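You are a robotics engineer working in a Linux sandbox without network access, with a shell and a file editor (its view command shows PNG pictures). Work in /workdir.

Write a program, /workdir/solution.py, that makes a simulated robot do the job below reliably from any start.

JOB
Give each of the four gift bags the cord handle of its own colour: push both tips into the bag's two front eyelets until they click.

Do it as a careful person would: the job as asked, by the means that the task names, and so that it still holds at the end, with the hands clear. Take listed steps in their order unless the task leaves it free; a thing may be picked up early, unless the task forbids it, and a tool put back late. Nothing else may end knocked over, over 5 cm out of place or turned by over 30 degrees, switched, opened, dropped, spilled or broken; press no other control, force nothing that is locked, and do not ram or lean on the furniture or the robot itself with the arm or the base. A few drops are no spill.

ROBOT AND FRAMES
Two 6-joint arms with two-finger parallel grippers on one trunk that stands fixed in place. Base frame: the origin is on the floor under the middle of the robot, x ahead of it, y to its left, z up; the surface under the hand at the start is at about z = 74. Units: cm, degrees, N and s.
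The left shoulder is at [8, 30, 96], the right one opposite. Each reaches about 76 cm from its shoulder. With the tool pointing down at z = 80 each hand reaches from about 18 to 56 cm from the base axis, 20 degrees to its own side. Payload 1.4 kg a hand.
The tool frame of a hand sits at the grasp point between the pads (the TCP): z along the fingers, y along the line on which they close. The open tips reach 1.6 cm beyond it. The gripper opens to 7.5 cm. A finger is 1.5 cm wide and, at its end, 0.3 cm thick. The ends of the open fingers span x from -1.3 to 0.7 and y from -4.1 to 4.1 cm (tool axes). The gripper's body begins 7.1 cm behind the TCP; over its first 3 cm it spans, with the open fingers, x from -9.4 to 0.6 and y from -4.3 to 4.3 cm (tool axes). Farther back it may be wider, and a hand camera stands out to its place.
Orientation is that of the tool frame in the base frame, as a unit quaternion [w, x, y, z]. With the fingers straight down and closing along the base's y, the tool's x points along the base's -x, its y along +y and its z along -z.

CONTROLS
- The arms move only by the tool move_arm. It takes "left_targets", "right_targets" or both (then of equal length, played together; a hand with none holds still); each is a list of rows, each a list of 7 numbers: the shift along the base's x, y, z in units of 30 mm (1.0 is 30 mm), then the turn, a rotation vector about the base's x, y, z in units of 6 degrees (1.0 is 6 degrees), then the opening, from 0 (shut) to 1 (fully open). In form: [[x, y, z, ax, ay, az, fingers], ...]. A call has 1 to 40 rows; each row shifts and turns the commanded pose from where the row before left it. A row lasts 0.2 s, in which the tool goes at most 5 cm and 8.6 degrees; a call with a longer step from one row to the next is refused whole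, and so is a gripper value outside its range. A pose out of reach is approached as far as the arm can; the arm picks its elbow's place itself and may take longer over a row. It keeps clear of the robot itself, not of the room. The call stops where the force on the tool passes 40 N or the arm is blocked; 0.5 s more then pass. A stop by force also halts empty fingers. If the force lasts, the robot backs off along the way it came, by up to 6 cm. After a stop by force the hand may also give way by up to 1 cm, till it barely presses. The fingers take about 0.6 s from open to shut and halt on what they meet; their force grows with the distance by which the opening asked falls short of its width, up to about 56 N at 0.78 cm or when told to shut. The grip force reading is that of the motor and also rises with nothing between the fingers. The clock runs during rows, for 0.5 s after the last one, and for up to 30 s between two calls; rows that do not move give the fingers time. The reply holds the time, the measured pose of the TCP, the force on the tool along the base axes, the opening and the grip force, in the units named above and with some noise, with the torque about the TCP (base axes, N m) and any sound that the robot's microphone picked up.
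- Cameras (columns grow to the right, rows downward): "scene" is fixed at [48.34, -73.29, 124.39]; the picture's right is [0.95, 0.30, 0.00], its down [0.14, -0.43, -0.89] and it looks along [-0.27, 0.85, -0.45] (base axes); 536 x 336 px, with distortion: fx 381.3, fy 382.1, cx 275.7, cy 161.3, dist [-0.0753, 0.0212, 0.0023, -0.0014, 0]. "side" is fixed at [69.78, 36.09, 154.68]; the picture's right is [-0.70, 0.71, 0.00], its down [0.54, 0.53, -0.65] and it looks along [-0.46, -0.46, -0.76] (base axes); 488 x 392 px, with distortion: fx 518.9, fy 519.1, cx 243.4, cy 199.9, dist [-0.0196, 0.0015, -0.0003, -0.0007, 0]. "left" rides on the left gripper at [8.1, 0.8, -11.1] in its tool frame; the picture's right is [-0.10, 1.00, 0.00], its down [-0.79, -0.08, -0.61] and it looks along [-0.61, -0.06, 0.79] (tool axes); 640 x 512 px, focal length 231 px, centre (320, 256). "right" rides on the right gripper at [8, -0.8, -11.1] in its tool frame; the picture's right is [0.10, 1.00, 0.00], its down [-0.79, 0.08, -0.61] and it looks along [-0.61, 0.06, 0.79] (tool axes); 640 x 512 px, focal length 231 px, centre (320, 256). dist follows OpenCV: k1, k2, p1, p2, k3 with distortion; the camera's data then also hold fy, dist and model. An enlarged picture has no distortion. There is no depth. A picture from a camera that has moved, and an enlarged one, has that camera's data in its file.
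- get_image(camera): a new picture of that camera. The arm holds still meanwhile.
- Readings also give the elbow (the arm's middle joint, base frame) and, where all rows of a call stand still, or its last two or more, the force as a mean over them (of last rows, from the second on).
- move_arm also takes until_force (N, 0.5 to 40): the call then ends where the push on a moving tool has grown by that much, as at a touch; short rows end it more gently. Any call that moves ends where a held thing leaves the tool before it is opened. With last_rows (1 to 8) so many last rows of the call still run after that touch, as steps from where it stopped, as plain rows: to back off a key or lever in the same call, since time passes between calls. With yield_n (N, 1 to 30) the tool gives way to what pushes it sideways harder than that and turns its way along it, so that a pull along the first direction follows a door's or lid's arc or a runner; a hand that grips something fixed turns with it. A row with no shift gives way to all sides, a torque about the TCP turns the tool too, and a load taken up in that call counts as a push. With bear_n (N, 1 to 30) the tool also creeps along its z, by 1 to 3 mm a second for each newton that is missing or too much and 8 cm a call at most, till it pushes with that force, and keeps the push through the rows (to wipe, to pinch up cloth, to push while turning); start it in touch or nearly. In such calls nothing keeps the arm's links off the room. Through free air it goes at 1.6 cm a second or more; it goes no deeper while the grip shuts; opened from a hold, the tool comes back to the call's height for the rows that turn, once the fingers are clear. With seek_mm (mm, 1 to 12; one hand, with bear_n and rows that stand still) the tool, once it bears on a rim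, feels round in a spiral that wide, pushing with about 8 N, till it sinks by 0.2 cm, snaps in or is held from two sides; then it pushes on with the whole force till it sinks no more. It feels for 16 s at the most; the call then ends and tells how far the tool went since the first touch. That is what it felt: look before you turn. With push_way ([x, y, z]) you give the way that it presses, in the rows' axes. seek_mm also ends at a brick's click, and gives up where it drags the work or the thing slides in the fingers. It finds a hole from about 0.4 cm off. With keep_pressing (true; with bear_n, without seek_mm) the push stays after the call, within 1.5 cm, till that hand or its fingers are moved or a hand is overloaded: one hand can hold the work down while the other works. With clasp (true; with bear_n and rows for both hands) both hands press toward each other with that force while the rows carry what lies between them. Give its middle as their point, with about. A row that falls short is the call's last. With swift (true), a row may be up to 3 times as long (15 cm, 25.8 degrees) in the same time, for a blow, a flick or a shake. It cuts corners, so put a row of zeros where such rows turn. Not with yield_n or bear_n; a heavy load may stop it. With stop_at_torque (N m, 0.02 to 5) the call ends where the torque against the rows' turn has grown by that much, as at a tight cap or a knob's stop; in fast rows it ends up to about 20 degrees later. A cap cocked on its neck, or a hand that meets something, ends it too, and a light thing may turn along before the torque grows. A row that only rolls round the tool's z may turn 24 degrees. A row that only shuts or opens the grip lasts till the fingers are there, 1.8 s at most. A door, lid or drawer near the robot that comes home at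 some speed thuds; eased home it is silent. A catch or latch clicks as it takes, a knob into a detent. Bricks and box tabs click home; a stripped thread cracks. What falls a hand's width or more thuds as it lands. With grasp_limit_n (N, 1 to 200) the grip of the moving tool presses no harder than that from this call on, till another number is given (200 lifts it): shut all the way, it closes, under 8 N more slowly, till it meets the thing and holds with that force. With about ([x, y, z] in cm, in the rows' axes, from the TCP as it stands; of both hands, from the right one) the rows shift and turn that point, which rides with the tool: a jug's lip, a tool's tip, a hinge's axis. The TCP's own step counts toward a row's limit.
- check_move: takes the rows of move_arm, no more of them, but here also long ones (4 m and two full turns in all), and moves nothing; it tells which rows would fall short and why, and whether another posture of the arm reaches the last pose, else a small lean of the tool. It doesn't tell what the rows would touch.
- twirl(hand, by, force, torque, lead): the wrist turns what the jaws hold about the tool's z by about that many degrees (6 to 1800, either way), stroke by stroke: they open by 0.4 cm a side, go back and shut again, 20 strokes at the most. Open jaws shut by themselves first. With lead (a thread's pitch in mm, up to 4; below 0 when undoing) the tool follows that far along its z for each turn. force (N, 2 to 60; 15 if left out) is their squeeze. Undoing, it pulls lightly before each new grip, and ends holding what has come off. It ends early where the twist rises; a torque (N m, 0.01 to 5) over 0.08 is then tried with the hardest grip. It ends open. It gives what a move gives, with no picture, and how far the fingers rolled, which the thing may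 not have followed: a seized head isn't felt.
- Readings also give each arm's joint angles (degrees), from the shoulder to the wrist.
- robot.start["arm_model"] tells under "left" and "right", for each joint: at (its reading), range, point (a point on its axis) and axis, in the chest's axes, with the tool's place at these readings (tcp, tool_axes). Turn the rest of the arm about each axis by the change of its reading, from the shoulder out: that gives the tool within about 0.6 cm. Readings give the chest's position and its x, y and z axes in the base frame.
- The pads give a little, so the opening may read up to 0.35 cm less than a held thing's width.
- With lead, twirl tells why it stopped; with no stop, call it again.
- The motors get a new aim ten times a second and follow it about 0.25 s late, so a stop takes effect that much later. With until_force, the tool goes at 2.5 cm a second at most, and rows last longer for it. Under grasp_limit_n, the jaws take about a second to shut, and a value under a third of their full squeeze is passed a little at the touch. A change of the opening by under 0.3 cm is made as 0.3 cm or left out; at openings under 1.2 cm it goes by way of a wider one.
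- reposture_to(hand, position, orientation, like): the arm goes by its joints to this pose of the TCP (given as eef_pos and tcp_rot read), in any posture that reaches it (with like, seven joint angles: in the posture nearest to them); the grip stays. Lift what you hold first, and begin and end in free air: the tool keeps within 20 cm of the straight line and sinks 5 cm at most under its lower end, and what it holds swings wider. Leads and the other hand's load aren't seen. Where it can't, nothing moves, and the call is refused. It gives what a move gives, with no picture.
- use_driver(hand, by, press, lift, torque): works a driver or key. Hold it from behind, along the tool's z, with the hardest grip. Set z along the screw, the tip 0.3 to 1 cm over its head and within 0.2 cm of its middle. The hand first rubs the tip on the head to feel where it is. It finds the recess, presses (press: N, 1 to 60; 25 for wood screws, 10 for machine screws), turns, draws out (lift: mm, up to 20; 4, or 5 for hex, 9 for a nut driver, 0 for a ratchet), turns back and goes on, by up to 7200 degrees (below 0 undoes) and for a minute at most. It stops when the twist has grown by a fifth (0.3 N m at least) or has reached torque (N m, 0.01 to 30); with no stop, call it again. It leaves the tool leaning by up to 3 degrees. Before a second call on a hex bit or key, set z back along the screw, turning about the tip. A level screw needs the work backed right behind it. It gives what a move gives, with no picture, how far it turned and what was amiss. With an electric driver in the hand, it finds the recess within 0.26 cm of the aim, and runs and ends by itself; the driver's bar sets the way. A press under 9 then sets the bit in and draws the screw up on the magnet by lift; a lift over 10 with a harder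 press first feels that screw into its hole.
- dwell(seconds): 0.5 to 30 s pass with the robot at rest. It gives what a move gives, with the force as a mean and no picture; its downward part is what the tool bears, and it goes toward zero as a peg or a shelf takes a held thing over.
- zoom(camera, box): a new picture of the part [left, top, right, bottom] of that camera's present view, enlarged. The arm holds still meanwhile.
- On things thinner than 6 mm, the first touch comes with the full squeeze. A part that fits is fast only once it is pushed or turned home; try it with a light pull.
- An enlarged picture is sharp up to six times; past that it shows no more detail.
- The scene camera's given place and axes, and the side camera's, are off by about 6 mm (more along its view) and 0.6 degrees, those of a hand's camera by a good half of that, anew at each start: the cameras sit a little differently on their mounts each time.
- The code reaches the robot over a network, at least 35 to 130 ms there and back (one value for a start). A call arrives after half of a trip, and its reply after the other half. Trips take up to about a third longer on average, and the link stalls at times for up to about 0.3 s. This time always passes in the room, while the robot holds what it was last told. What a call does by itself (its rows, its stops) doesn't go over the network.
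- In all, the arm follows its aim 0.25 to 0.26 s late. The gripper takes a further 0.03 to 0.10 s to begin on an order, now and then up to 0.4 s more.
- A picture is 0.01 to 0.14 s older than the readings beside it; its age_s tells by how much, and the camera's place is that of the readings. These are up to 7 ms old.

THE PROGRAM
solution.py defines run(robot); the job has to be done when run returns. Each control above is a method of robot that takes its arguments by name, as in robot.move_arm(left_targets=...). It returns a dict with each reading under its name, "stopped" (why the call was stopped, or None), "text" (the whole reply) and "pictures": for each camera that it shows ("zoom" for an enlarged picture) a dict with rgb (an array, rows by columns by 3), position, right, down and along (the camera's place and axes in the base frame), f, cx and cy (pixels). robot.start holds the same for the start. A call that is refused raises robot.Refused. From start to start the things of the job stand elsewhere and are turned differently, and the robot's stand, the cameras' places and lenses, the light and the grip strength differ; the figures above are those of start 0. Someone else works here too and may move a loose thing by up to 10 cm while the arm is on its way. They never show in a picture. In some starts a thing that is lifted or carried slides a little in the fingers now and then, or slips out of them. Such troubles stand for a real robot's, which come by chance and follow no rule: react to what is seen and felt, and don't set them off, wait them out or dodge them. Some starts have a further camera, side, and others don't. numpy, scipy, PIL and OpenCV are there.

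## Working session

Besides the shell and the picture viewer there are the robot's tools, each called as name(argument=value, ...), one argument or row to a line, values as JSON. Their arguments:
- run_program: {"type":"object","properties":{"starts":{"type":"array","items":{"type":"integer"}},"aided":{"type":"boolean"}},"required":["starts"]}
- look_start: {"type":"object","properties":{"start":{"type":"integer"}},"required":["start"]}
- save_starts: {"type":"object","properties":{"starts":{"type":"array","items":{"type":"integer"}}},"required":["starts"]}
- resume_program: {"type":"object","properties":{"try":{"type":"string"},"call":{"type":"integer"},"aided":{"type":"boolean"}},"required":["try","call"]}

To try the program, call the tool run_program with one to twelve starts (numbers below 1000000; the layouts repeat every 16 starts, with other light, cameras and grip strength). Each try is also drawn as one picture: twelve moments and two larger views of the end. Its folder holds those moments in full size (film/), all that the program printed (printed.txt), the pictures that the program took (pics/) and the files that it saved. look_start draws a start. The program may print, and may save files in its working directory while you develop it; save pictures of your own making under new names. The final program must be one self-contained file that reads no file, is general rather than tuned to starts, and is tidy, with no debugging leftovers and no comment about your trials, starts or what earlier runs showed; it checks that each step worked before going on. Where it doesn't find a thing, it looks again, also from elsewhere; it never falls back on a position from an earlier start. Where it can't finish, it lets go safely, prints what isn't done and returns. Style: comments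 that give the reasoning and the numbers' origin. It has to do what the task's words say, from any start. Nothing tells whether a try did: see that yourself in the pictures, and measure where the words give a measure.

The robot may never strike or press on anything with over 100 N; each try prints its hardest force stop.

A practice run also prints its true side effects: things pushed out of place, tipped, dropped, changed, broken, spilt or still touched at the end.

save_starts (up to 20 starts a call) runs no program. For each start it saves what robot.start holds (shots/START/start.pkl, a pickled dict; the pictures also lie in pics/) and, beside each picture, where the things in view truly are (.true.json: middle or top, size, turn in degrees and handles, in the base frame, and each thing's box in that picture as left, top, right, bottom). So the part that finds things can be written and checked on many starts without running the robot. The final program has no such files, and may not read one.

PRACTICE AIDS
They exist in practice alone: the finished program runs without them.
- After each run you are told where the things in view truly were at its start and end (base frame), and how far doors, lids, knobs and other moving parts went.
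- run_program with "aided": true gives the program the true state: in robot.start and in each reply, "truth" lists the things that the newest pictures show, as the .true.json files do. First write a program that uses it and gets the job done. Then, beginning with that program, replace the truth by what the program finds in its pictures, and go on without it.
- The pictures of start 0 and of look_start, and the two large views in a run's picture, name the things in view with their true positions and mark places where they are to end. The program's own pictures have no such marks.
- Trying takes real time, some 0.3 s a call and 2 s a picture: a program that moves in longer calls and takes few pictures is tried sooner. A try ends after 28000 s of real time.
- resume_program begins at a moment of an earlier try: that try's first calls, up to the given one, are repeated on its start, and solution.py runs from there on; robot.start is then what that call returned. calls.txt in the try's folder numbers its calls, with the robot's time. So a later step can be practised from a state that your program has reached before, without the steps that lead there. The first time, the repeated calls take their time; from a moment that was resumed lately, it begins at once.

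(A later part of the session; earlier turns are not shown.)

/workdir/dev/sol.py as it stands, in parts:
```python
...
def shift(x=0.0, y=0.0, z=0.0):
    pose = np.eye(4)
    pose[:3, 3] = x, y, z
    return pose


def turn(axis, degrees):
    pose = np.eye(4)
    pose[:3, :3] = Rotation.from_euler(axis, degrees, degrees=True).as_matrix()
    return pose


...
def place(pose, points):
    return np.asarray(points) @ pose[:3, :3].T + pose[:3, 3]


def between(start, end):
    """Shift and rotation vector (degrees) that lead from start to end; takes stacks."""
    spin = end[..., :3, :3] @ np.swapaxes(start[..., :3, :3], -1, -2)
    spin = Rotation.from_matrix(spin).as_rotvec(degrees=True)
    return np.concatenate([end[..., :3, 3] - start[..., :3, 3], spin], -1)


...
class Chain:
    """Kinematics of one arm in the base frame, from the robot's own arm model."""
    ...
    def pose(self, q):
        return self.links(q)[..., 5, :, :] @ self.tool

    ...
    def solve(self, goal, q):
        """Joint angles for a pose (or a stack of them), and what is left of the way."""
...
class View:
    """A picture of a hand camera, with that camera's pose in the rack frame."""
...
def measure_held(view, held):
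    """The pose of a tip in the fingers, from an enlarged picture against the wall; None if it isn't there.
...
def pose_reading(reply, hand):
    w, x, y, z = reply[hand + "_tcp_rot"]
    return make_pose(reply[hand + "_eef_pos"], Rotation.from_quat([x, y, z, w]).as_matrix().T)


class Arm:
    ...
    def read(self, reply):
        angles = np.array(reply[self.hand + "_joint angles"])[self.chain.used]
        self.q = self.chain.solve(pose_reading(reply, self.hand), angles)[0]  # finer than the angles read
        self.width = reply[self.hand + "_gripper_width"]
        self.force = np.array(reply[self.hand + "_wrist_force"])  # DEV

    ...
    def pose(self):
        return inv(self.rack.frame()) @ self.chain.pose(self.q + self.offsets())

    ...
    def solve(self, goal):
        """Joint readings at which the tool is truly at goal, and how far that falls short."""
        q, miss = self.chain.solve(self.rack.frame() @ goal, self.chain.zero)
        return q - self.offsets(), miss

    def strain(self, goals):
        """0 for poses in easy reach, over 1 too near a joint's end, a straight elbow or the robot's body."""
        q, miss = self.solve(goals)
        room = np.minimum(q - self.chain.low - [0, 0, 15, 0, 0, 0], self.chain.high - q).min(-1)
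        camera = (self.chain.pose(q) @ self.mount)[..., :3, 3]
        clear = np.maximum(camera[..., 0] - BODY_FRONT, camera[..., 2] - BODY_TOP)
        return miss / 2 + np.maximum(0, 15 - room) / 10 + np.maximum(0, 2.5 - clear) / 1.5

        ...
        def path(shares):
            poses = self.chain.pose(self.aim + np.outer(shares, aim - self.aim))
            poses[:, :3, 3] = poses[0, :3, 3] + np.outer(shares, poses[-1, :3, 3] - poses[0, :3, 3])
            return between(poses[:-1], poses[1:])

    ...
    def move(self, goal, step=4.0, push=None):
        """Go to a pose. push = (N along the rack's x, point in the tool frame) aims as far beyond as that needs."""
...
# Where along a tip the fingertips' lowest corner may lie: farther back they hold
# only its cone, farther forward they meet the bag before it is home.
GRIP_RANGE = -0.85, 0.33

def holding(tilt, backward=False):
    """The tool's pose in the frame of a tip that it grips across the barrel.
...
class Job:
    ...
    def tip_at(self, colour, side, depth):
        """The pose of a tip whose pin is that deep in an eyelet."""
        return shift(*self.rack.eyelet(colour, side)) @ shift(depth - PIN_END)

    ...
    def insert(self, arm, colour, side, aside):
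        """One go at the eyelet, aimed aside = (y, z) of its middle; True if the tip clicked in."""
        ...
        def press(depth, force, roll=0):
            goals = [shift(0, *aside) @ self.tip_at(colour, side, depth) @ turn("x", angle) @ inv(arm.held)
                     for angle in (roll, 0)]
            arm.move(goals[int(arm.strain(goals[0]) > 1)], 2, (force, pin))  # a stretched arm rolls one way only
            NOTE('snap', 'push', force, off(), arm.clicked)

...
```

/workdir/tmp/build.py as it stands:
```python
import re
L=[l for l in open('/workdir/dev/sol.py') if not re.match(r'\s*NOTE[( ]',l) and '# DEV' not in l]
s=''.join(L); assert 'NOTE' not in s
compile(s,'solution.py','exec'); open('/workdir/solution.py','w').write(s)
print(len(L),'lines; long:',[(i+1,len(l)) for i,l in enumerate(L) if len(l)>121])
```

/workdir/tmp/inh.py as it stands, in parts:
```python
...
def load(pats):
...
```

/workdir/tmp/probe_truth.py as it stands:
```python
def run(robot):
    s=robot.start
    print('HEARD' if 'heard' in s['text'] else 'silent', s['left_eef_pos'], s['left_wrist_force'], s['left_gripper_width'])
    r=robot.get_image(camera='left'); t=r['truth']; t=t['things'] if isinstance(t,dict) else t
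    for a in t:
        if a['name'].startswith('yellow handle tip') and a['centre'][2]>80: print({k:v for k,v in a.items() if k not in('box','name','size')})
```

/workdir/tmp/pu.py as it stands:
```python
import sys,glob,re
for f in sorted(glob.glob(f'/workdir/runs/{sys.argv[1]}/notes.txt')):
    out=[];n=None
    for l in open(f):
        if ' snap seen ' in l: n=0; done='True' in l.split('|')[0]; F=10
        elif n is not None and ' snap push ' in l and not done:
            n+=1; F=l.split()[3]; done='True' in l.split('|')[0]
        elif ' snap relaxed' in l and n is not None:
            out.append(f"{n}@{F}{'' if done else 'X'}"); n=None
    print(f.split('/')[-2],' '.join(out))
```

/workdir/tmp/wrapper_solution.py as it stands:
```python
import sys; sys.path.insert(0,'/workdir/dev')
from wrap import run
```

resume_program(
  try="026_start303202",
  call=151,
  aided=true,
)

```text
start 303202: the program ran to its end; ended at 238 s after 1 calls; force stops 0; side effects: gift yellow handle right is still touched; picture: runs/029_start303202/film.png
truly, at the start (base frame, cm): red cord handle middle [34.7, -4.2, 74.3]; red handle tip middle [41.3, -2.2, 74.6], turned -94.0 degrees; red handle tip middle [40.9, -7.2, 74.6], turned -94.0 degrees; yellow cord handle middle [30.5, 21.8, 74.3]; yellow handle tip middle [37.3, 22.9, 74.6], turned -102.0 degrees; yellow handle tip middle [36.3, 18.0, 74.6], turned -102.0 degrees; blue cord handle middle [33.2, -25.7, 74.3]; blue handle tip middle [37.1, -20.0, 74.6], turned -55.0 degrees; blue handle tip middle [39.9, -24.1, 74.6], turned -55.0 degrees; green cord handle middle [33.9, 7.5, 74.3]; green handle tip middle [40.8, 6.6, 74.6], turned -119.0 degrees; green handle tip middle [38.4,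 2.3, 74.6], turned -119.0 degrees; feed plate middle [47.5, 36.5, 75.3], turned 0.0 degrees
truly, at the end (base frame, cm): red cord handle middle [34.7, -4.2, 74.3]; red handle tip middle [41.3, -2.2, 74.6], turned -94.0 degrees; red handle tip middle [40.9, -7.2, 74.6], turned -94.0 degrees; yellow cord handle middle [39.3, 9.9, 78.1]; yellow handle tip middle [38.2, 4.4, 74.6], turned 61.0 degrees; yellow handle tip middle [46.1, 9.8, 85.3], turned -90.0 degrees; blue cord handle middle [33.2, -25.7, 74.3]; blue handle tip middle [37.1, -20.0, 74.6], turned -55.0 degrees; blue handle tip middle [39.9, -24.1, 74.6], turned -55.0 degrees; green cord handle middle [42.9, -18.2, 81.2]; green handle tip middle [46.2, -15.4, 85.3], turned 86.0 degrees; green handle tip middle [46.3, -20.4, 85.3], turned -90.0 degrees; feed plate middle [47.5, 36.5, 75.3], turned 0.0 degrees; bridge middle [39.5, 44.2, 74.6], turned -90.0 degrees; side cheek middle [55.0, 45.0, 78.1], turned -90.0 degrees; bridge middle [39.5, 49.8, 74.6], turned -90.0 degrees
silent [45.88, 9.78, 87.0] [-23.7, 3.8, 0.7] 1.07
{'centre': [46.1, 9.8, 85.3], 'yaw': -90.0, 'tilt': 91, 'foot_top_z': [84.6, 85.9]}
```

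resume_program(
  try="026_start303202",
  call=167,
  aided=true,
)

```text
start 303202: the program ran to its end; ended at 261 s after 1 calls; force stops 0; side effects: gift yellow handle right is still touched; picture: runs/030_start303202/film.png
truly, at the start (base frame, cm): red cord handle middle [34.7, -4.2, 74.3]; red handle tip middle [41.3, -2.2, 74.6], turned -94.0 degrees; red handle tip middle [40.9, -7.2, 74.6], turned -94.0 degrees; yellow cord handle middle [30.5, 21.8, 74.3]; yellow handle tip middle [37.3, 22.9, 74.6], turned -102.0 degrees; yellow handle tip middle [36.3, 18.0, 74.6], turned -102.0 degrees; blue cord handle middle [33.2, -25.7, 74.3]; blue handle tip middle [37.1, -20.0, 74.6], turned -55.0 degrees; blue handle tip middle [39.9, -24.1, 74.6], turned -55.0 degrees; green cord handle middle [33.9, 7.5, 74.3]; green handle tip middle [40.8, 6.6, 74.6], turned -119.0 degrees; green handle tip middle [38.4, 2.3, 74.6], turned -119.0 degrees; feed plate middle [47.5, 36.5, 75.3], turned 0.0 degrees
truly, at the end (base frame, cm): red cord handle middle [34.7, -4.2, 74.3]; red handle tip middle [41.3, -2.2, 74.6], turned -94.0 degrees; red handle tip middle [40.9, -7.2, 74.6], turned -94.0 degrees; yellow cord handle middle [39.3, 9.9, 78.3]; yellow handle tip middle [38.2, 4.4, 74.6], turned 61.0 degrees; yellow handle tip middle [46.1, 9.8, 85.4], turned -91.0 degrees; blue cord handle middle [33.2, -25.7, 74.3]; blue handle tip middle [37.1, -20.0, 74.6], turned -55.0 degrees; blue handle tip middle [39.9, -24.1, 74.6], turned -55.0 degrees; green cord handle middle [42.9, -18.2, 81.2]; green handle tip middle [46.2, -15.4, 85.3], turned 86.0 degrees; green handle tip middle [46.3, -20.4, 85.3], turned -90.0 degrees;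 feed plate middle [47.5, 36.5, 75.3], turned 0.0 degrees; bridge middle [39.5, 44.2, 74.6], turned -90.0 degrees; side cheek middle [55.0, 45.0, 78.1], turned -90.0 degrees; bridge middle [39.5, 49.8, 74.6], turned -90.0 degrees
silent [45.61, 9.46, 87.01] [-12.7, 3.4, -1.8] 1.03
{'centre': [46.1, 9.8, 85.4], 'yaw': -91.0, 'tilt': 85, 'foot_top_z': [84.6, 86.2]}
```

resume_program(
  try="026_start303202",
  call=169,
  aided=true,
)

```text
start 303202: the program ran to its end; ended at 265 s after 1 calls; force stops 0; side effects: gift yellow handle right is still touched; picture: runs/031_start303202/film.png
truly, at the start (base frame, cm): red cord handle middle [34.7, -4.2, 74.3]; red handle tip middle [41.3, -2.2, 74.6], turned -94.0 degrees; red handle tip middle [40.9, -7.2, 74.6], turned -94.0 degrees; yellow cord handle middle [30.5, 21.8, 74.3]; yellow handle tip middle [37.3, 22.9, 74.6], turned -102.0 degrees; yellow handle tip middle [36.3, 18.0, 74.6], turned -102.0 degrees; blue cord handle middle [33.2, -25.7, 74.3]; blue handle tip middle [37.1, -20.0, 74.6], turned -55.0 degrees; blue handle tip middle [39.9, -24.1, 74.6], turned -55.0 degrees; green cord handle middle [33.9, 7.5, 74.3]; green handle tip middle [40.8, 6.6, 74.6], turned -119.0 degrees; green handle tip middle [38.4, 2.3, 74.6], turned -119.0 degrees; feed plate middle [47.5, 36.5, 75.3], turned 0.0 degrees
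truly, at the end (base frame, cm): red cord handle middle [34.7, -4.2, 74.3]; red handle tip middle [41.3, -2.2, 74.6], turned -94.0 degrees; red handle tip middle [40.9, -7.2, 74.6], turned -94.0 degrees; yellow cord handle middle [39.4, 9.9, 78.3]; yellow handle tip middle [38.2, 4.4, 74.6], turned 61.0 degrees; yellow handle tip middle [46.1, 9.8, 85.4], turned -91.0 degrees; blue cord handle middle [33.2, -25.7, 74.3]; blue handle tip middle [37.1, -20.0, 74.6], turned -55.0 degrees; blue handle tip middle [39.9, -24.1, 74.6], turned -55.0 degrees; green cord handle middle [42.9, -18.2, 81.2]; green handle tip middle [46.2, -15.4, 85.3], turned 86.0 degrees; green handle tip middle [46.3, -20.4, 85.3], turned -90.0 degrees; feed plate middle [47.5, 36.5, 75.3], turned 0.0 degrees; bridge middle [39.5, 44.2, 74.6], turned -90.0 degrees; side cheek middle [55.0, 45.0, 78.1], turned -90.0 degrees; bridge middle [39.5, 49.8, 74.6], turned -90.0 degrees
silent [45.66, 9.65, 87.09] [-14.1, 3.4, -1.2] 1.07
{'centre': [46.1, 9.8, 85.4], 'yaw': -91.0, 'tilt': 86, 'foot_top_z': [84.7, 86.1]}
```

```bash
cd /workdir; cp solution.py tmp/probe_truth.py; cp tmp/final_026.py solution.py
```

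```text
(no output)
```

```bash
cd /workdir; sed -e "s/print('HEARD' if 'heard' in s\['text'\] else 'silent'/print([l for l in s['text'].split('\\\\n') if 'heard' in l]/" tmp/probe_truth.py > solution.py; cat solution.py | head -3
```

```text
def run(robot):
    s=robot.start
    print([l for l in s['text'].split('\n') if 'heard' in l], s['left_eef_pos'], s['left_wrist_force'], s['left_gripper_width'])
```

resume_program(
  try="026_start303202",
  call=168,
  aided=true,
)

```text
start 303202: the program ran to its end; ended at 263 s after 1 calls; force stops 0; side effects: gift yellow handle right is still touched; picture: runs/032_start303202/film.png
truly, at the start (base frame, cm): red cord handle middle [34.7, -4.2, 74.3]; red handle tip middle [41.3, -2.2, 74.6], turned -94.0 degrees; red handle tip middle [40.9, -7.2, 74.6], turned -94.0 degrees; yellow cord handle middle [30.5, 21.8, 74.3]; yellow handle tip middle [37.3, 22.9, 74.6], turned -102.0 degrees; yellow handle tip middle [36.3, 18.0, 74.6], turned -102.0 degrees; blue cord handle middle [33.2, -25.7, 74.3]; blue handle tip middle [37.1, -20.0, 74.6], turned -55.0 degrees; blue handle tip middle [39.9, -24.1, 74.6], turned -55.0 degrees; green cord handle middle [33.9, 7.5, 74.3]; green handle tip middle [40.8, 6.6, 74.6], turned -119.0 degrees; green handle tip middle [38.4, 2.3, 74.6], turned -119.0 degrees; feed plate middle [47.5, 36.5, 75.3], turned 0.0 degrees
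truly, at the end (base frame, cm): red cord handle middle [34.7, -4.2, 74.3]; red handle tip middle [41.3, -2.2, 74.6], turned -94.0 degrees; red handle tip middle [40.9, -7.2, 74.6], turned -94.0 degrees; yellow cord handle middle [39.4, 9.8, 78.2]; yellow handle tip middle [38.2, 4.4, 74.6], turned 61.0 degrees; yellow handle tip middle [46.1, 9.8, 85.4], turned -90.0 degrees; blue cord handle middle [33.2, -25.7, 74.3]; blue handle tip middle [37.1, -20.0, 74.6], turned -55.0 degrees; blue handle tip middle [39.9, -24.1, 74.6], turned -55.0 degrees; green cord handle middle [42.9, -18.2, 81.2]; green handle tip middle [46.2, -15.4, 85.3], turned 86.0 degrees; green handle tip middle [46.3, -20.4, 85.3], turned -90.0 degrees; feed plate middle [47.5, 36.5, 75.3], turned 0.0 degrees; bridge middle [39.5, 44.2, 74.6], turned -90.0 degrees; side cheek middle [55.0, 45.0, 78.1], turned -90.0 degrees; bridge middle [39.5, 49.8, 74.6], turned -90.0 degrees
['heard: snap'] [45.77, 9.9, 87.33] [-8.5, -3.1, -2.1] 1.07
{'centre': [46.1, 9.8, 85.4], 'yaw': -90.0, 'tilt': 86, 'foot_top_z': [84.6, 86.2]}
```

```bash
cd /workdir; cp tmp/final_026.py solution.py; python3 tmp/pu.py '02[0-7]*' | tr ' ' '\n' | grep @ | sort | uniq -c | sort -k2 -n | tr '\n' ';'
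```

```text
      1 0@10X;      6 0@10;      2 1@12X;     83 1@12;     44 2@12;     37 3@14;     24 4@14;     12 5@16;      5 6@16;      2 7@18;      8 21@20X;
```

```bash
cd /workdir; cat tmp/corner.py; python3 - <<'EOF'
import sys,pickle,json; sys.path.insert(0,'dev')
import numpy as np, sol
from PIL import Image
from numpy.linalg import inv
np.set_printoptions(precision=2,suppress=True)
sol.NOTE=print
I=pickle.load(open('runs/027_start303202/inhand.pkl','rb'))
mount=[i for i in I if i['hand']=='left'][0]['pose']
j=json.load(open('runs/026_start303202/pics/147_zoom.json')); j['rgb']=np.array(Image.open('runs/026_start303202/pics/147_zoom.png'))
for tilt in (40,35,45):
    v=sol.View(j,mount); h=sol.measure_held(v,inv(sol.holding(tilt)))
    if h is not None: print(tilt,'corner',sol.place(inv(h),sol.FINGER_CORNER),'tilt',np.degrees(np.arcsin(h[2,0])))
EOF
python3 tmp/corner.py '02[5-7]*' | tail -30
```

```text
import sys,glob,pickle,re,numpy as np
sys.path.insert(0,'/workdir/dev'); import sol
from numpy.linalg import inv
from scipy.spatial.transform import Rotation
R=[]
for d in sorted(sum((glob.glob(f'/workdir/runs/{p}') for p in sys.argv[1:]),[])):
    D={x['n']:x for x in pickle.load(open(d+'/inhand.pkl','rb'))}
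    cur=None
    for l in open(d+'/notes.txt'):
        w=l.split()
        if len(w)<2: continue
        if w[1]=='land': land=np.array(re.findall(r'\[([^]]*)\]',l)[0].split(),float)
        if w[1]=='hover': hov=np.array(re.findall(r'\[([^]]*)\]',l)[0].split(),float)
        if w[1]=='held':
            v=np.array(re.findall(r'\[([^]]*)\]',l)[0].split(),float)
            M=sol.shift(*v[:3]); M[:3,:3]=Rotation.from_rotvec(v[3:],degrees=True).as_matrix()
            h=inv(D[int(w[0])]['held']@M); cur=dict(c=sol.place(h,[0.53,0,1.61]),dx=v[0],dz=v[2],p=v[4],n=None,run=d[-7:],land=land,hov=hov)
        if cur and ' snap seen ' in l: cur['n']=0; done='True' in l.split('|')[0]
        elif cur and cur['n'] is not None and ' snap push ' in l and not done: cur['n']+=1; done='True' in l.split('|')[0]
        elif cur and ' snap relaxed' in l and cur['n'] is not None: cur['ok']=done; R.append(cur); cur=None
R.sort(key=lambda r:r['c'][0])
print(' '.join('%.2f/%.2f:%d%s'%(r['c'][0],r['c'][2],r['n'],'' if r['ok'] else 'X') for r in R))
A=np.array([[r['c'][0],r['c'][2],r['dx'],r['dz'],r['land'][0],r['hov'][0]] for r in R])
print('corner x,z, dx, dz, land x, hover x'); print(A.mean(0).round(2),A.std(0).round(2)); print(np.corrcoef(A.T).round(2))
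held [-0.22 -0.04 -0.29  0.01  0.2  -0.5 ] 0.5454766750335693 0.6817048192024231
held [-0.53 -0.02 -0.17 -0.02  5.66  0.  ] 0.7159247398376465 0.6865236759185791
35 corner [ 0.22  0.02 -0.49] tilt 40.66280838530656
held [-0.21 -0.03 -0.28  0.05 -4.83 -0.75] 0.5257841348648071 0.680618166923523Traceback (most recent call last):
  File "/workdir/tmp/corner.py", line 7, in <module>
    D={x['n']:x for x in pickle.load(open(d+'/inhand.pkl','rb'))}
                                     ~~~~^^^^^^^^^^^^^^^^^^^^^^
FileNotFoundError: [Errno 2] No such file or directory: '/workdir/runs/026_start123455/inhand.pkl'
```

```bash
cd /workdir; python3 tmp/corner.py '022*' '023*' '024*' '025*' '027*' | fold -w 220; python3 tmp/corner.py '021*' | head -1 | tr ' ' '\n' | tail -22 | tr '\n' ' '
```

```text
-0.71/-0.50:2 -0.63/-0.49:2 -0.57/-0.50:3 -0.52/-0.52:1 -0.49/-0.52:1 -0.47/-0.36:1 -0.47/-0.50:2 -0.46/-0.48:4 -0.44/-0.50:2 -0.44/-0.51:2 -0.42/-0.52:1 -0.42/-0.52:4 -0.41/-0.48:2 -0.40/-0.51:1 -0.39/-0.52:1 -0.39/-0.5
1:4 -0.37/-0.50:1 -0.37/-0.54:2 -0.36/-0.54:7 -0.36/-0.51:1 -0.36/-0.52:0 -0.36/-0.50:1 -0.35/-0.51:3 -0.35/-0.52:1 -0.34/-0.52:1 -0.34/-0.48:4 -0.33/-0.50:2 -0.33/-0.54:3 -0.33/-0.53:1 -0.32/-0.53:1 -0.32/-0.53:2 -0.32/
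-0.52:1 -0.31/-0.53:3 -0.31/-0.53:3 -0.29/-0.53:1 -0.29/-0.51:1 -0.28/-0.50:2 -0.27/-0.53:3 -0.27/-0.50:1 -0.27/-0.51:1 -0.26/-0.51:4 -0.26/-0.52:2 -0.26/-0.49:3 -0.25/-0.53:3 -0.24/-0.52:3 -0.24/-0.51:1 -0.24/-0.52:1 -0
.24/-0.53:3 -0.24/-0.49:1 -0.24/-0.55:5 -0.23/-0.55:5 -0.23/-0.53:2 -0.23/-0.53:2 -0.23/-0.53:5 -0.23/-0.49:4 -0.23/-0.52:2 -0.23/-0.52:5 -0.22/-0.55:0 -0.22/-0.52:1 -0.22/-0.57:3 -0.22/-0.52:3 -0.21/-0.52:2 -0.20/-0.51:
1 -0.20/-0.51:1 -0.19/-0.51:1 -0.19/-0.49:5 -0.19/-0.51:3 -0.19/-0.53:1 -0.19/-0.54:4 -0.18/-0.52:1 -0.18/-0.40:3 -0.18/-0.54:2 -0.17/-0.53:1 -0.17/-0.49:2 -0.17/-0.54:1 -0.17/-0.55:3 -0.17/-0.53:3 -0.17/-0.52:2 -0.16/-0
.53:1 -0.16/-0.51:1 -0.16/-0.50:2 -0.15/-0.53:0 -0.14/-0.55:6 -0.13/-0.51:1 -0.13/-0.56:4 -0.13/-0.52:4 -0.13/-0.53:7 -0.13/-0.52:1 -0.12/-0.52:2 -0.12/-0.54:4 -0.12/-0.53:3 -0.12/-0.52:1 -0.11/-0.49:1 -0.11/-0.54:2 -0.1
1/-0.51:1 -0.11/-0.51:1 -0.11/-0.51:3 -0.10/-0.54:0 -0.10/-0.52:1 -0.09/-0.50:1 -0.09/-0.54:3 -0.09/-0.49:3 -0.09/-0.52:0 -0.08/-0.51:2 -0.08/-0.51:1 -0.07/-0.52:1 -0.06/-0.53:4 -0.05/-0.53:6 -0.05/-0.51:3 -0.05/-0.53:5 
-0.05/-0.52:3 -0.05/-0.49:2 -0.04/-0.52:3 -0.04/-0.52:2 -0.03/-0.53:1 -0.03/-0.49:1 -0.01/-0.51:3 -0.00/-0.52:3 0.00/-0.54:1 0.01/-0.51:1 0.01/-0.54:1 0.01/-0.51:2 0.03/-0.50:4 0.05/-0.53:2 0.06/-0.54:1 0.06/-0.55:4 0.10
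/-0.52:1 0.13/-0.54:3 0.13/-0.53:1 0.14/-0.55:2 0.17/-0.55:2 0.18/-0.54:1 0.30/-0.51:2
corner x,z, dx, dz, land x, hover x
[-0.19 -0.52 -0.04  0.01 -0.13 -0.06] [0.17 0.02 0.12 0.06 0.11 0.07]
[[ 1.   -0.3  -0.67  0.42 -0.57 -0.06]
 [-0.3   1.    0.35 -0.24  0.05  0.01]
 [-0.67  0.35  1.   -0.34 -0.16 -0.09]
 [ 0.42 -0.24 -0.34  1.   -0.2  -0.46]
 [-0.57  0.05 -0.16 -0.2   1.    0.16]
 [-0.06  0.01 -0.09 -0.46  0.16  1.  ]]
0.02/-0.55:4 0.02/-0.51:1 0.04/-0.53:1 0.05/-0.52:3 0.06/-0.50:4 0.06/-0.52:1 0.08/-0.53:2 0.11/-0.55:1 0.12/-0.55:1 0.13/-0.52:1 0.13/-0.53:1 0.14/-0.55:4 0.14/-0.52:1 0.16/-0.53:1 0.19/-0.50:1 0.24/-0.56:4 0.27/-0.53:1 0.35/-0.53:6 0.47/-0.52:21X 0.50/-0.49:21X 0.59/-0.48:21X 0.61/-0.49:21X 
```

```bash
cd /workdir; awk '$1>=262 && $1<=274' runs/027_start859210/notes.txt | grep -v marks | cut -c1-170 | tail -16; python3 - <<'EOF'
import pickle,glob,re
log=pickle.load(open('/workdir/runs/027_start859210/log.pkl','rb'))
for i in range(262,274): print(i+1,log[i][0],log[i][2].get('left_joint angles'))
s=pickle.load(open(glob.glob('/workdir/shots/*/start.pkl')[0],'rb')); print(s['arm_model']['left']['range'])
EOF
grep -h "out of reach" runs/02[1-7]*/notes.txt | cut -c1-210 | head
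```

```text
265 snap contact [ 0.11 -0.01  0.  ] | [-1.7 -8.8 11.3] -1 90 | [-8.9 -2.7  0.6] 184 90
265 snap contact [ 0.11 -0.01  0.  ] | [-1.7 -8.8 11.3] -1 90 | [-8.9 -2.7  0.6] 184 90
266 move left [-2.41 -8.78 12.35] [-0.11  0.   -0.03  0.13 -0.02 -0.03] [ 0.11 -0.19  0.42 -0.15  0.13  0.01] [-1.    1.   -1.   -0.45 -1.   -0.74] [-10.3   5.5  -1.1]
266 snap push 4 [ 0.61 -0.    0.03] False | [-1.3 -8.8 11.3] -1 90 | [-8.9 -2.7  0.6] 184 90
267 move left [-2.11 -8.78 12.35] [-0.12 -0.04 -0.07  0.06  0.34 -0.19] [ 0.05  0.11 -0.2   0.37 -0.24 -0.02] [-0.96  1.   -1.    1.    0.12 -1.  ] [-13.8   3.6  -1.1]
267 snap push 10 [0.93 0.05 0.08] False | [-1.2 -8.8 11.3] -1 90 | [-8.9 -2.7  0.6] 184 90
268 snap seen [ 0.58  0.02 -0.02] False | [-1.2 -8.8 11.3] -1 90 | [-8.9 -2.7  0.6] 184 90
269 >> ['heard: snap'] None
269 move left [-1.91 -8.93 12.35] [ 1.12 -1.31  2.66 -3.16 -4.87  0.1 ] [ 0.48 -2.77  1.17 -4.05  1.4   0.01] [ 1.  1. -1.  1.  1. -1.] [-11.8   2.   -2.9]
269 snap push 12 [-0.22  1.37 -2.89] True | [-0.7 -8.8 11.3] -1 89 | [-8.9 -2.7  0.6] 184 90
270 move left [-1.91 -8.79 12.35] [-0.73  0.58 -1.06  1.31  3.12 -0.44] [-0.3   0.89 -0.77  3.06 -1.44  0.07] [-1. -1.  1. -1. -1.  1.] [-11.6  -0.4  -1.9]
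270 snap push 12 [ 1.78 -0.58  1.22] True | [-0.7 -8.8 11.3] 0 92 | [-8.9 -2.7  0.6] 184 90
271 snap relaxed [ 0.71 -0.13  0.01] True | [-0.7 -8.8 11.3] 0 91 | [-8.9 -2.7  0.6] 184 90
272 >> ["left hand out of reach, approached as far as the arm can: row 1 (row 1: the arm can't take that pose from this posture; short by 0.0 cm and 3.0 degrees)"] None
273 move left [-6.3  -8.86 16.27] [-0.14 -0.19  0.18 -1.29 -3.25  0.76] [ 0.81 -3.27  6.81 -6.39  2.09  0.68] [ 1. -1.  1.  1.  1.  1.] [ 4.1 -3.8  0.2]
274 snap released | [-0.7 -8.8 11.3] 0 91 | [-8.9 -2.8  0.6] 184 90
263 move_arm [45.8, 55.7, 0.0, 54.4, 41.5, 117.8, 38.5]
264 get_image None
265 move_arm [45.3, 57.0, 0.0, 51.7, 43.0, 117.6, 38.1]
266 move_arm [44.9, 57.8, 0.0, 50.4, 43.1, 117.4, 38.1]
267 move_arm [44.7, 58.1, 0.0, 49.9, 43.1, 117.6, 37.9]
268 get_image None
269 move_arm [45.7, 74.1, 0.0, 22.8, 64.5, 121.9, 36.3]
270 move_arm [44.8, 58.2, 0.0, 48.9, 40.6, 119.0, 37.7]
271 move_arm [44.7, 57.4, 0.0, 51.6, 40.9, 117.5, 37.7]
272 move_arm [44.8, 57.2, 0.0, 52.1, 40.8, 117.4, 37.6]
273 move_arm [47.2, 50.8, 0.0, 53.6, 49.7, 116.9, 39.8]
274 get_image None
[[-148.0, 173.0], [-88.0, 118.0], [0.0, 0.0], [2.0, 175.0], [-88.0, 88.0], [2.0, 178.0], [-118.0, 118.0]]
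272 >> ["left hand out of reach, approached as far as the arm can: row 1 (row 1: the arm can't take that pose from this posture; short by 0.0 cm and 3.0 degrees)"] None
```

```bash
cd /workdir; python3 - <<'EOF'
import sys,pickle,glob; sys.path.insert(0,'dev')
import numpy as np, sol
np.set_printoptions(precision=2,suppress=True,linewidth=200)
s=pickle.load(open(glob.glob('/workdir/shots/*/start.pkl')[0],'rb')); ch=sol.Chain(s,'left')
log=pickle.load(open('/workdir/runs/027_start859210/log.pkl','rb'))
for i in (265,266,268,269,270,271,272):
    n,k,r=log[i]; q=np.array(r['left_joint angles'])[ch.used]; P=sol.pose_reading(r,'left')
    print(i+1,r['clock'],len(k['left_targets']),(np.sum(k['left_targets'],0)[:6]*[3,3,3,6,6,6]),'| fk-read',sol.between(P,ch.pose(q)),P[:3,3],r['left_elbow'],r['left_wrist_force'])
print(log[268][2]['text'])
# how often do angles and pose disagree?
C={h:sol.Chain(s,h) for h in('left','right')}
for f in sorted(glob.glob('/workdir/runs/02[1-7]*/log.pkl')):
    log=pickle.load(open(f,'rb'))
    for i,(n,k,r) in enumerate(log):
        if n=='move_arm':
            h='left' if 'left_targets' in k else 'right'
            q=np.array(r[h+'_joint angles'])[C[h].used]
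            if i and log[i-1][0]=='move_arm':
                q0=np.array(log[i-1][2][h+'_joint angles'])[C[h].used]; d=np.sum(k[h+'_targets'],0)[:6]*[3,3,3,6,6,6]
                if np.linalg.norm(d[:3])<3 and np.linalg.norm(d[3:])<20 and abs(q-q0)[2]>12: print(f[-24:-8],i+1,h,q0,q,d)
EOF
```

```text
266 406.9 5 [ 3.02 -0.3   1.55 -3.05 -5.83  2.32] | fk-read [ 0.02  0.01 -0.03  0.01 -0.03  0.1 ] [50.54 -7.02 85.94] [23.21, 12.81, 110.11] [-10.3, 5.5, -1.1]
267 408.7 6 [ 3.23  1.14  2.01 -0.9  -6.26  4.03] | fk-read [-0.02  0.08 -0.05  0.04  0.07  0.1 ] [50.85 -6.98 85.97] [23.3, 12.79, 109.99] [-13.8, 3.6, -1.1]
269 410.3 4 [ 0.75 -0.25  0.43  7.48 -1.86  2.11] | fk-read [-0.02  0.01 -0.08 -0.01  0.11 -0.05] [50.09 -5.76 83.49] [25.1, 10.4, 103.3] [-11.8, 2.0, -2.9]
270 411.9 5 [  0.98  -0.05   3.34 -12.55  -3.55  -0.73] | fk-read [-0.06  0.02 -0.07  0.07  0.13 -0.1 ] [52.01 -7.61 86.99] [23.28, 12.79, 109.9] [-11.6, -0.4, -1.9]
271 414.3 9 [-5.96 -1.5  -4.86  6.6  11.51 -7.01] | fk-read [ 0.01  0.02 -0.02  0.05 -0.1   0.06] [50.98 -7.11 85.95] [23.21, 12.9, 110.19] [-3.6, 4.1, -4.3]
272 416.2 2 [0. 0. 0. 0. 0. 0.] | fk-read [-0.07  0.01 -0.05  0.12  0.11  0.05] [50.88 -7.09 85.88] [23.21, 12.99, 110.29] [-0.6, -0.2, 0.4]
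273 418.4 8 [-5.63  1.    3.85  1.18  2.21 -0.58] | fk-read [-0.07 -0.05 -0.   -0.02  0.   -0.14] [47.04 -6.83 89.78] [21.3, 13.48, 112.7] [4.1, -3.8, 0.2]
clock: 410.3
left_eef_pos: [50.09, -5.76, 83.49]
left_tcp_rot: [0.296, 0.033, 0.949, 0.103]
left_wrist_force: [-11.8, 2.0, -2.9]
left_wrist_torque: [-0.1, 0.15, 0.09]
left_gripper_width: 1.06
left_finger_force: 52.9
left_joint angles: [45.7, 74.1, 0.0, 22.8, 64.5, 121.9, 36.3]
left_elbow: [25.1, 10.4, 103.3]
right_eef_pos: [26.54, -38.38, 102.25]
right_tcp_rot: [0.0, -0.025, 1.0, -0.012]
right_wrist_force: [0.7, 0.0, 0.7]
right_wrist_torque: [-0.02, -0.02, 0.01]
right_gripper_width: 7.45
right_finger_force: 0.1
right_joint angles: [-17.3, -1.8, 0.0, 96.7, 84.7, 91.4, -20.2]
right_elbow: [7.1, -30.3, 122.4]
left joints allow a turn about the tool's z of: [0.0, -80.0]
chest position: [-0.02, -0.01, 96.0]
chest axes: [[1.0, 0.0, 0.0003], [0.0, 1.0, 0.0], [-0.0003, 0.0, 1.0]]
heard: snap
runs/021_start12 175 left [ 53.6  59.1  44.4  52.  124.4  41.8] [ 52.9  50.8  60.9  37.7 122.4  42.1] [  0.64   0.19   2.53 -12.38  -2.34  -0.75]
runs/021_start12 208 left [ 47.1  35.7  88.8  17.2 114.9  39.2] [ 50.3  45.3  70.7  36.3 124.2  36.9] [ 0.17 -0.54 -2.39 19.09  2.44  3.95]
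runs/021_start12 210 left [ 47.2  35.7  89.3  16.  115.9  39.1] [ 50.2  45.4  70.7  35.9 124.6  37.5] [ 0.11 -0.61 -2.54 18.92  3.    4.33]
runs/021_start12 254 right [ 49.   57.1  48.1  55.3 119.6  42.8] [ 47.8  49.1  63.4  42.  116.3  43.1] [ 0.68 -0.27  2.79 12.28 -2.65  0.28]
runs/021_start13 46 right [ 34.2  34.6  91.8  16.1 107.7  33.1] [ 38.6  41.8  78.4  30.3 119.9  29.2] [ -0.81   1.21  -2.51 -18.61   4.63  -2.19]
runs/022_start16 159 left [ 39.7  30.1  99.1  15.8 107.3  39.4] [ 43.5  37.4  85.5  30.8 117.8  36.5] [ 0.42 -0.69 -2.06 17.78  2.3   3.83]
runs/022_start17 236 right [ 51.8  34.6  51.5  63.3 107.1  23.9] [ 51.1  50.2  22.8  83.4 115.9  42.3] [  1.99  -0.81  -0.04  -0.26  -0.54 -19.91]
runs/022_start17 237 right [ 51.1  50.2  22.8  83.4 115.9  42.3] [ 51.1  43.4  43.9  69.5 116.2  42.8] [ 0.21  0.22 -1.43  2.47 -2.01 -0.23]
runs/022_start27 59 right [ 32.8  36.7  88.9  20.2 104.3  27.7] [ 37.   43.7  75.7  33.7 116.1  23.9] [ -0.74   0.89  -2.57 -18.76   4.45  -1.85]
runs/023_start18 232 right [ 38.9  26.1 105.1  11.  110.   32.8] [ 42.9  33.3  92.4  25.1 121.1  30.4] [ -0.71   0.83  -2.64 -19.06   4.8   -2.73]
runs/023_start27 422 left [ 39.6  39.4  83.5  18.8 107.9  33.9] [ 42.8  48.4  66.3  35.5 118.3  31.5] [ 0.28 -0.44 -2.69 17.98  3.04  4.21]
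runs/024_start21 97 left [ 40.   32.   96.2  18.7 109.3  38.5] [ 44.   39.7  82.4  33.3 120.7  36. ] [ 0.06 -0.53 -2.02 18.87  2.15  3.23]
runs/024_start27 554 left [ 39.7  39.5  83.4  18.7 108.4  34. ] [ 42.9  48.3  66.8  34.7 118.7  31.4] [ 0.02 -0.63 -2.67 17.95  3.08  4.15]
/025_start100004 295 left [ 40.2  38.6  83.8  17.7 109.8  36.6] [ 43.6  47.9  66.2  35.1 120.1  33.8] [ 0.24 -0.82 -2.59 18.16  2.83  4.15]
/025_start250009 295 left [ 39.   42.4  78.2  24.4 108.7  36.1] [ 42.6  52.   59.8  41.8 119.7  33. ] [ 0.06 -0.58 -2.63 18.12  2.35  3.91]
/025_start250009 297 left [ 38.9  42.7  77.9  24.2 108.9  36.2] [ 42.4  52.1  59.9  41.1 119.8  33.1] [ 0.   -0.67 -2.83 17.85  2.93  4.41]
/025_start640006 196 right [ 37.6  24.7 107.3   8.8 106.4  32.7] [ 41.8  31.9  95.1  22.5 117.7  30.1] [ -0.35   1.06  -2.45 -17.64   4.27  -2.71]
/025_start777708 283 left [ 44.3  32.   94.   23.6 121.2  30.6] [ 40.2  24.9 106.7   8.2 111.   32.7] [  0.57   0.91   2.77 -18.6   -4.77  -2.75]
/025_start777708 284 left [ 40.2  24.9 106.7   8.2 111.   32.7] [ 44.1  32.2  93.7  23.1 121.5  30.6] [ 0.26 -0.79 -1.99 17.6   2.85  4.19]
```

```bash
cd /workdir; python3 - <<'EOF'
s=open('dev/sol.py').read()
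def rep(a,b,n=1):
    global s
    assert s.count(a)==n,(a,s.count(a))
    s=s.replace(a,b)
rep('''# only its cone, farther forward they meet the bag before it is home.
GRIP_RANGE = -0.85, 0.33''','''# only its cone, and 0.1 cm farther forward they meet the bag before it is home.
GRIP_RANGE = -0.85, 0.2''')
rep('''            goals = [shift(0, *aside) @ self.tip_at(colour, side, depth) @ turn("x", angle) @ inv(arm.held)
                     for angle in (roll, 0)]
            arm.move(goals[int(arm.strain(goals[0]) > 1)], 2, (force, pin))  # a stretched arm rolls one way only
''','''            tip = shift(0, *aside) @ self.tip_at(colour, side, depth)
            goals = np.array([tip @ turn("x", angle) @ inv(arm.held) for angle in (roll, roll / 2, 0)])
            # A joint turns about as far as the tip rolls. A stretched elbow needs over twice that, so it rolls less.
            q = arm.solve(goals)[0]
            easy = (arm.strain(goals) < 1) & (np.abs(q - q[-1]).max(1) < 18)
            arm.move(next(iter(goals[easy]), goals[-1]), 2, (force, pin))
''')
open('dev/sol.py','w').write(s)
EOF
python3 tmp/build.py; cp solution.py tmp/final_next.py; cp tmp/wrapper_solution.py solution.py
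```

```text
1180 lines; long: []
```

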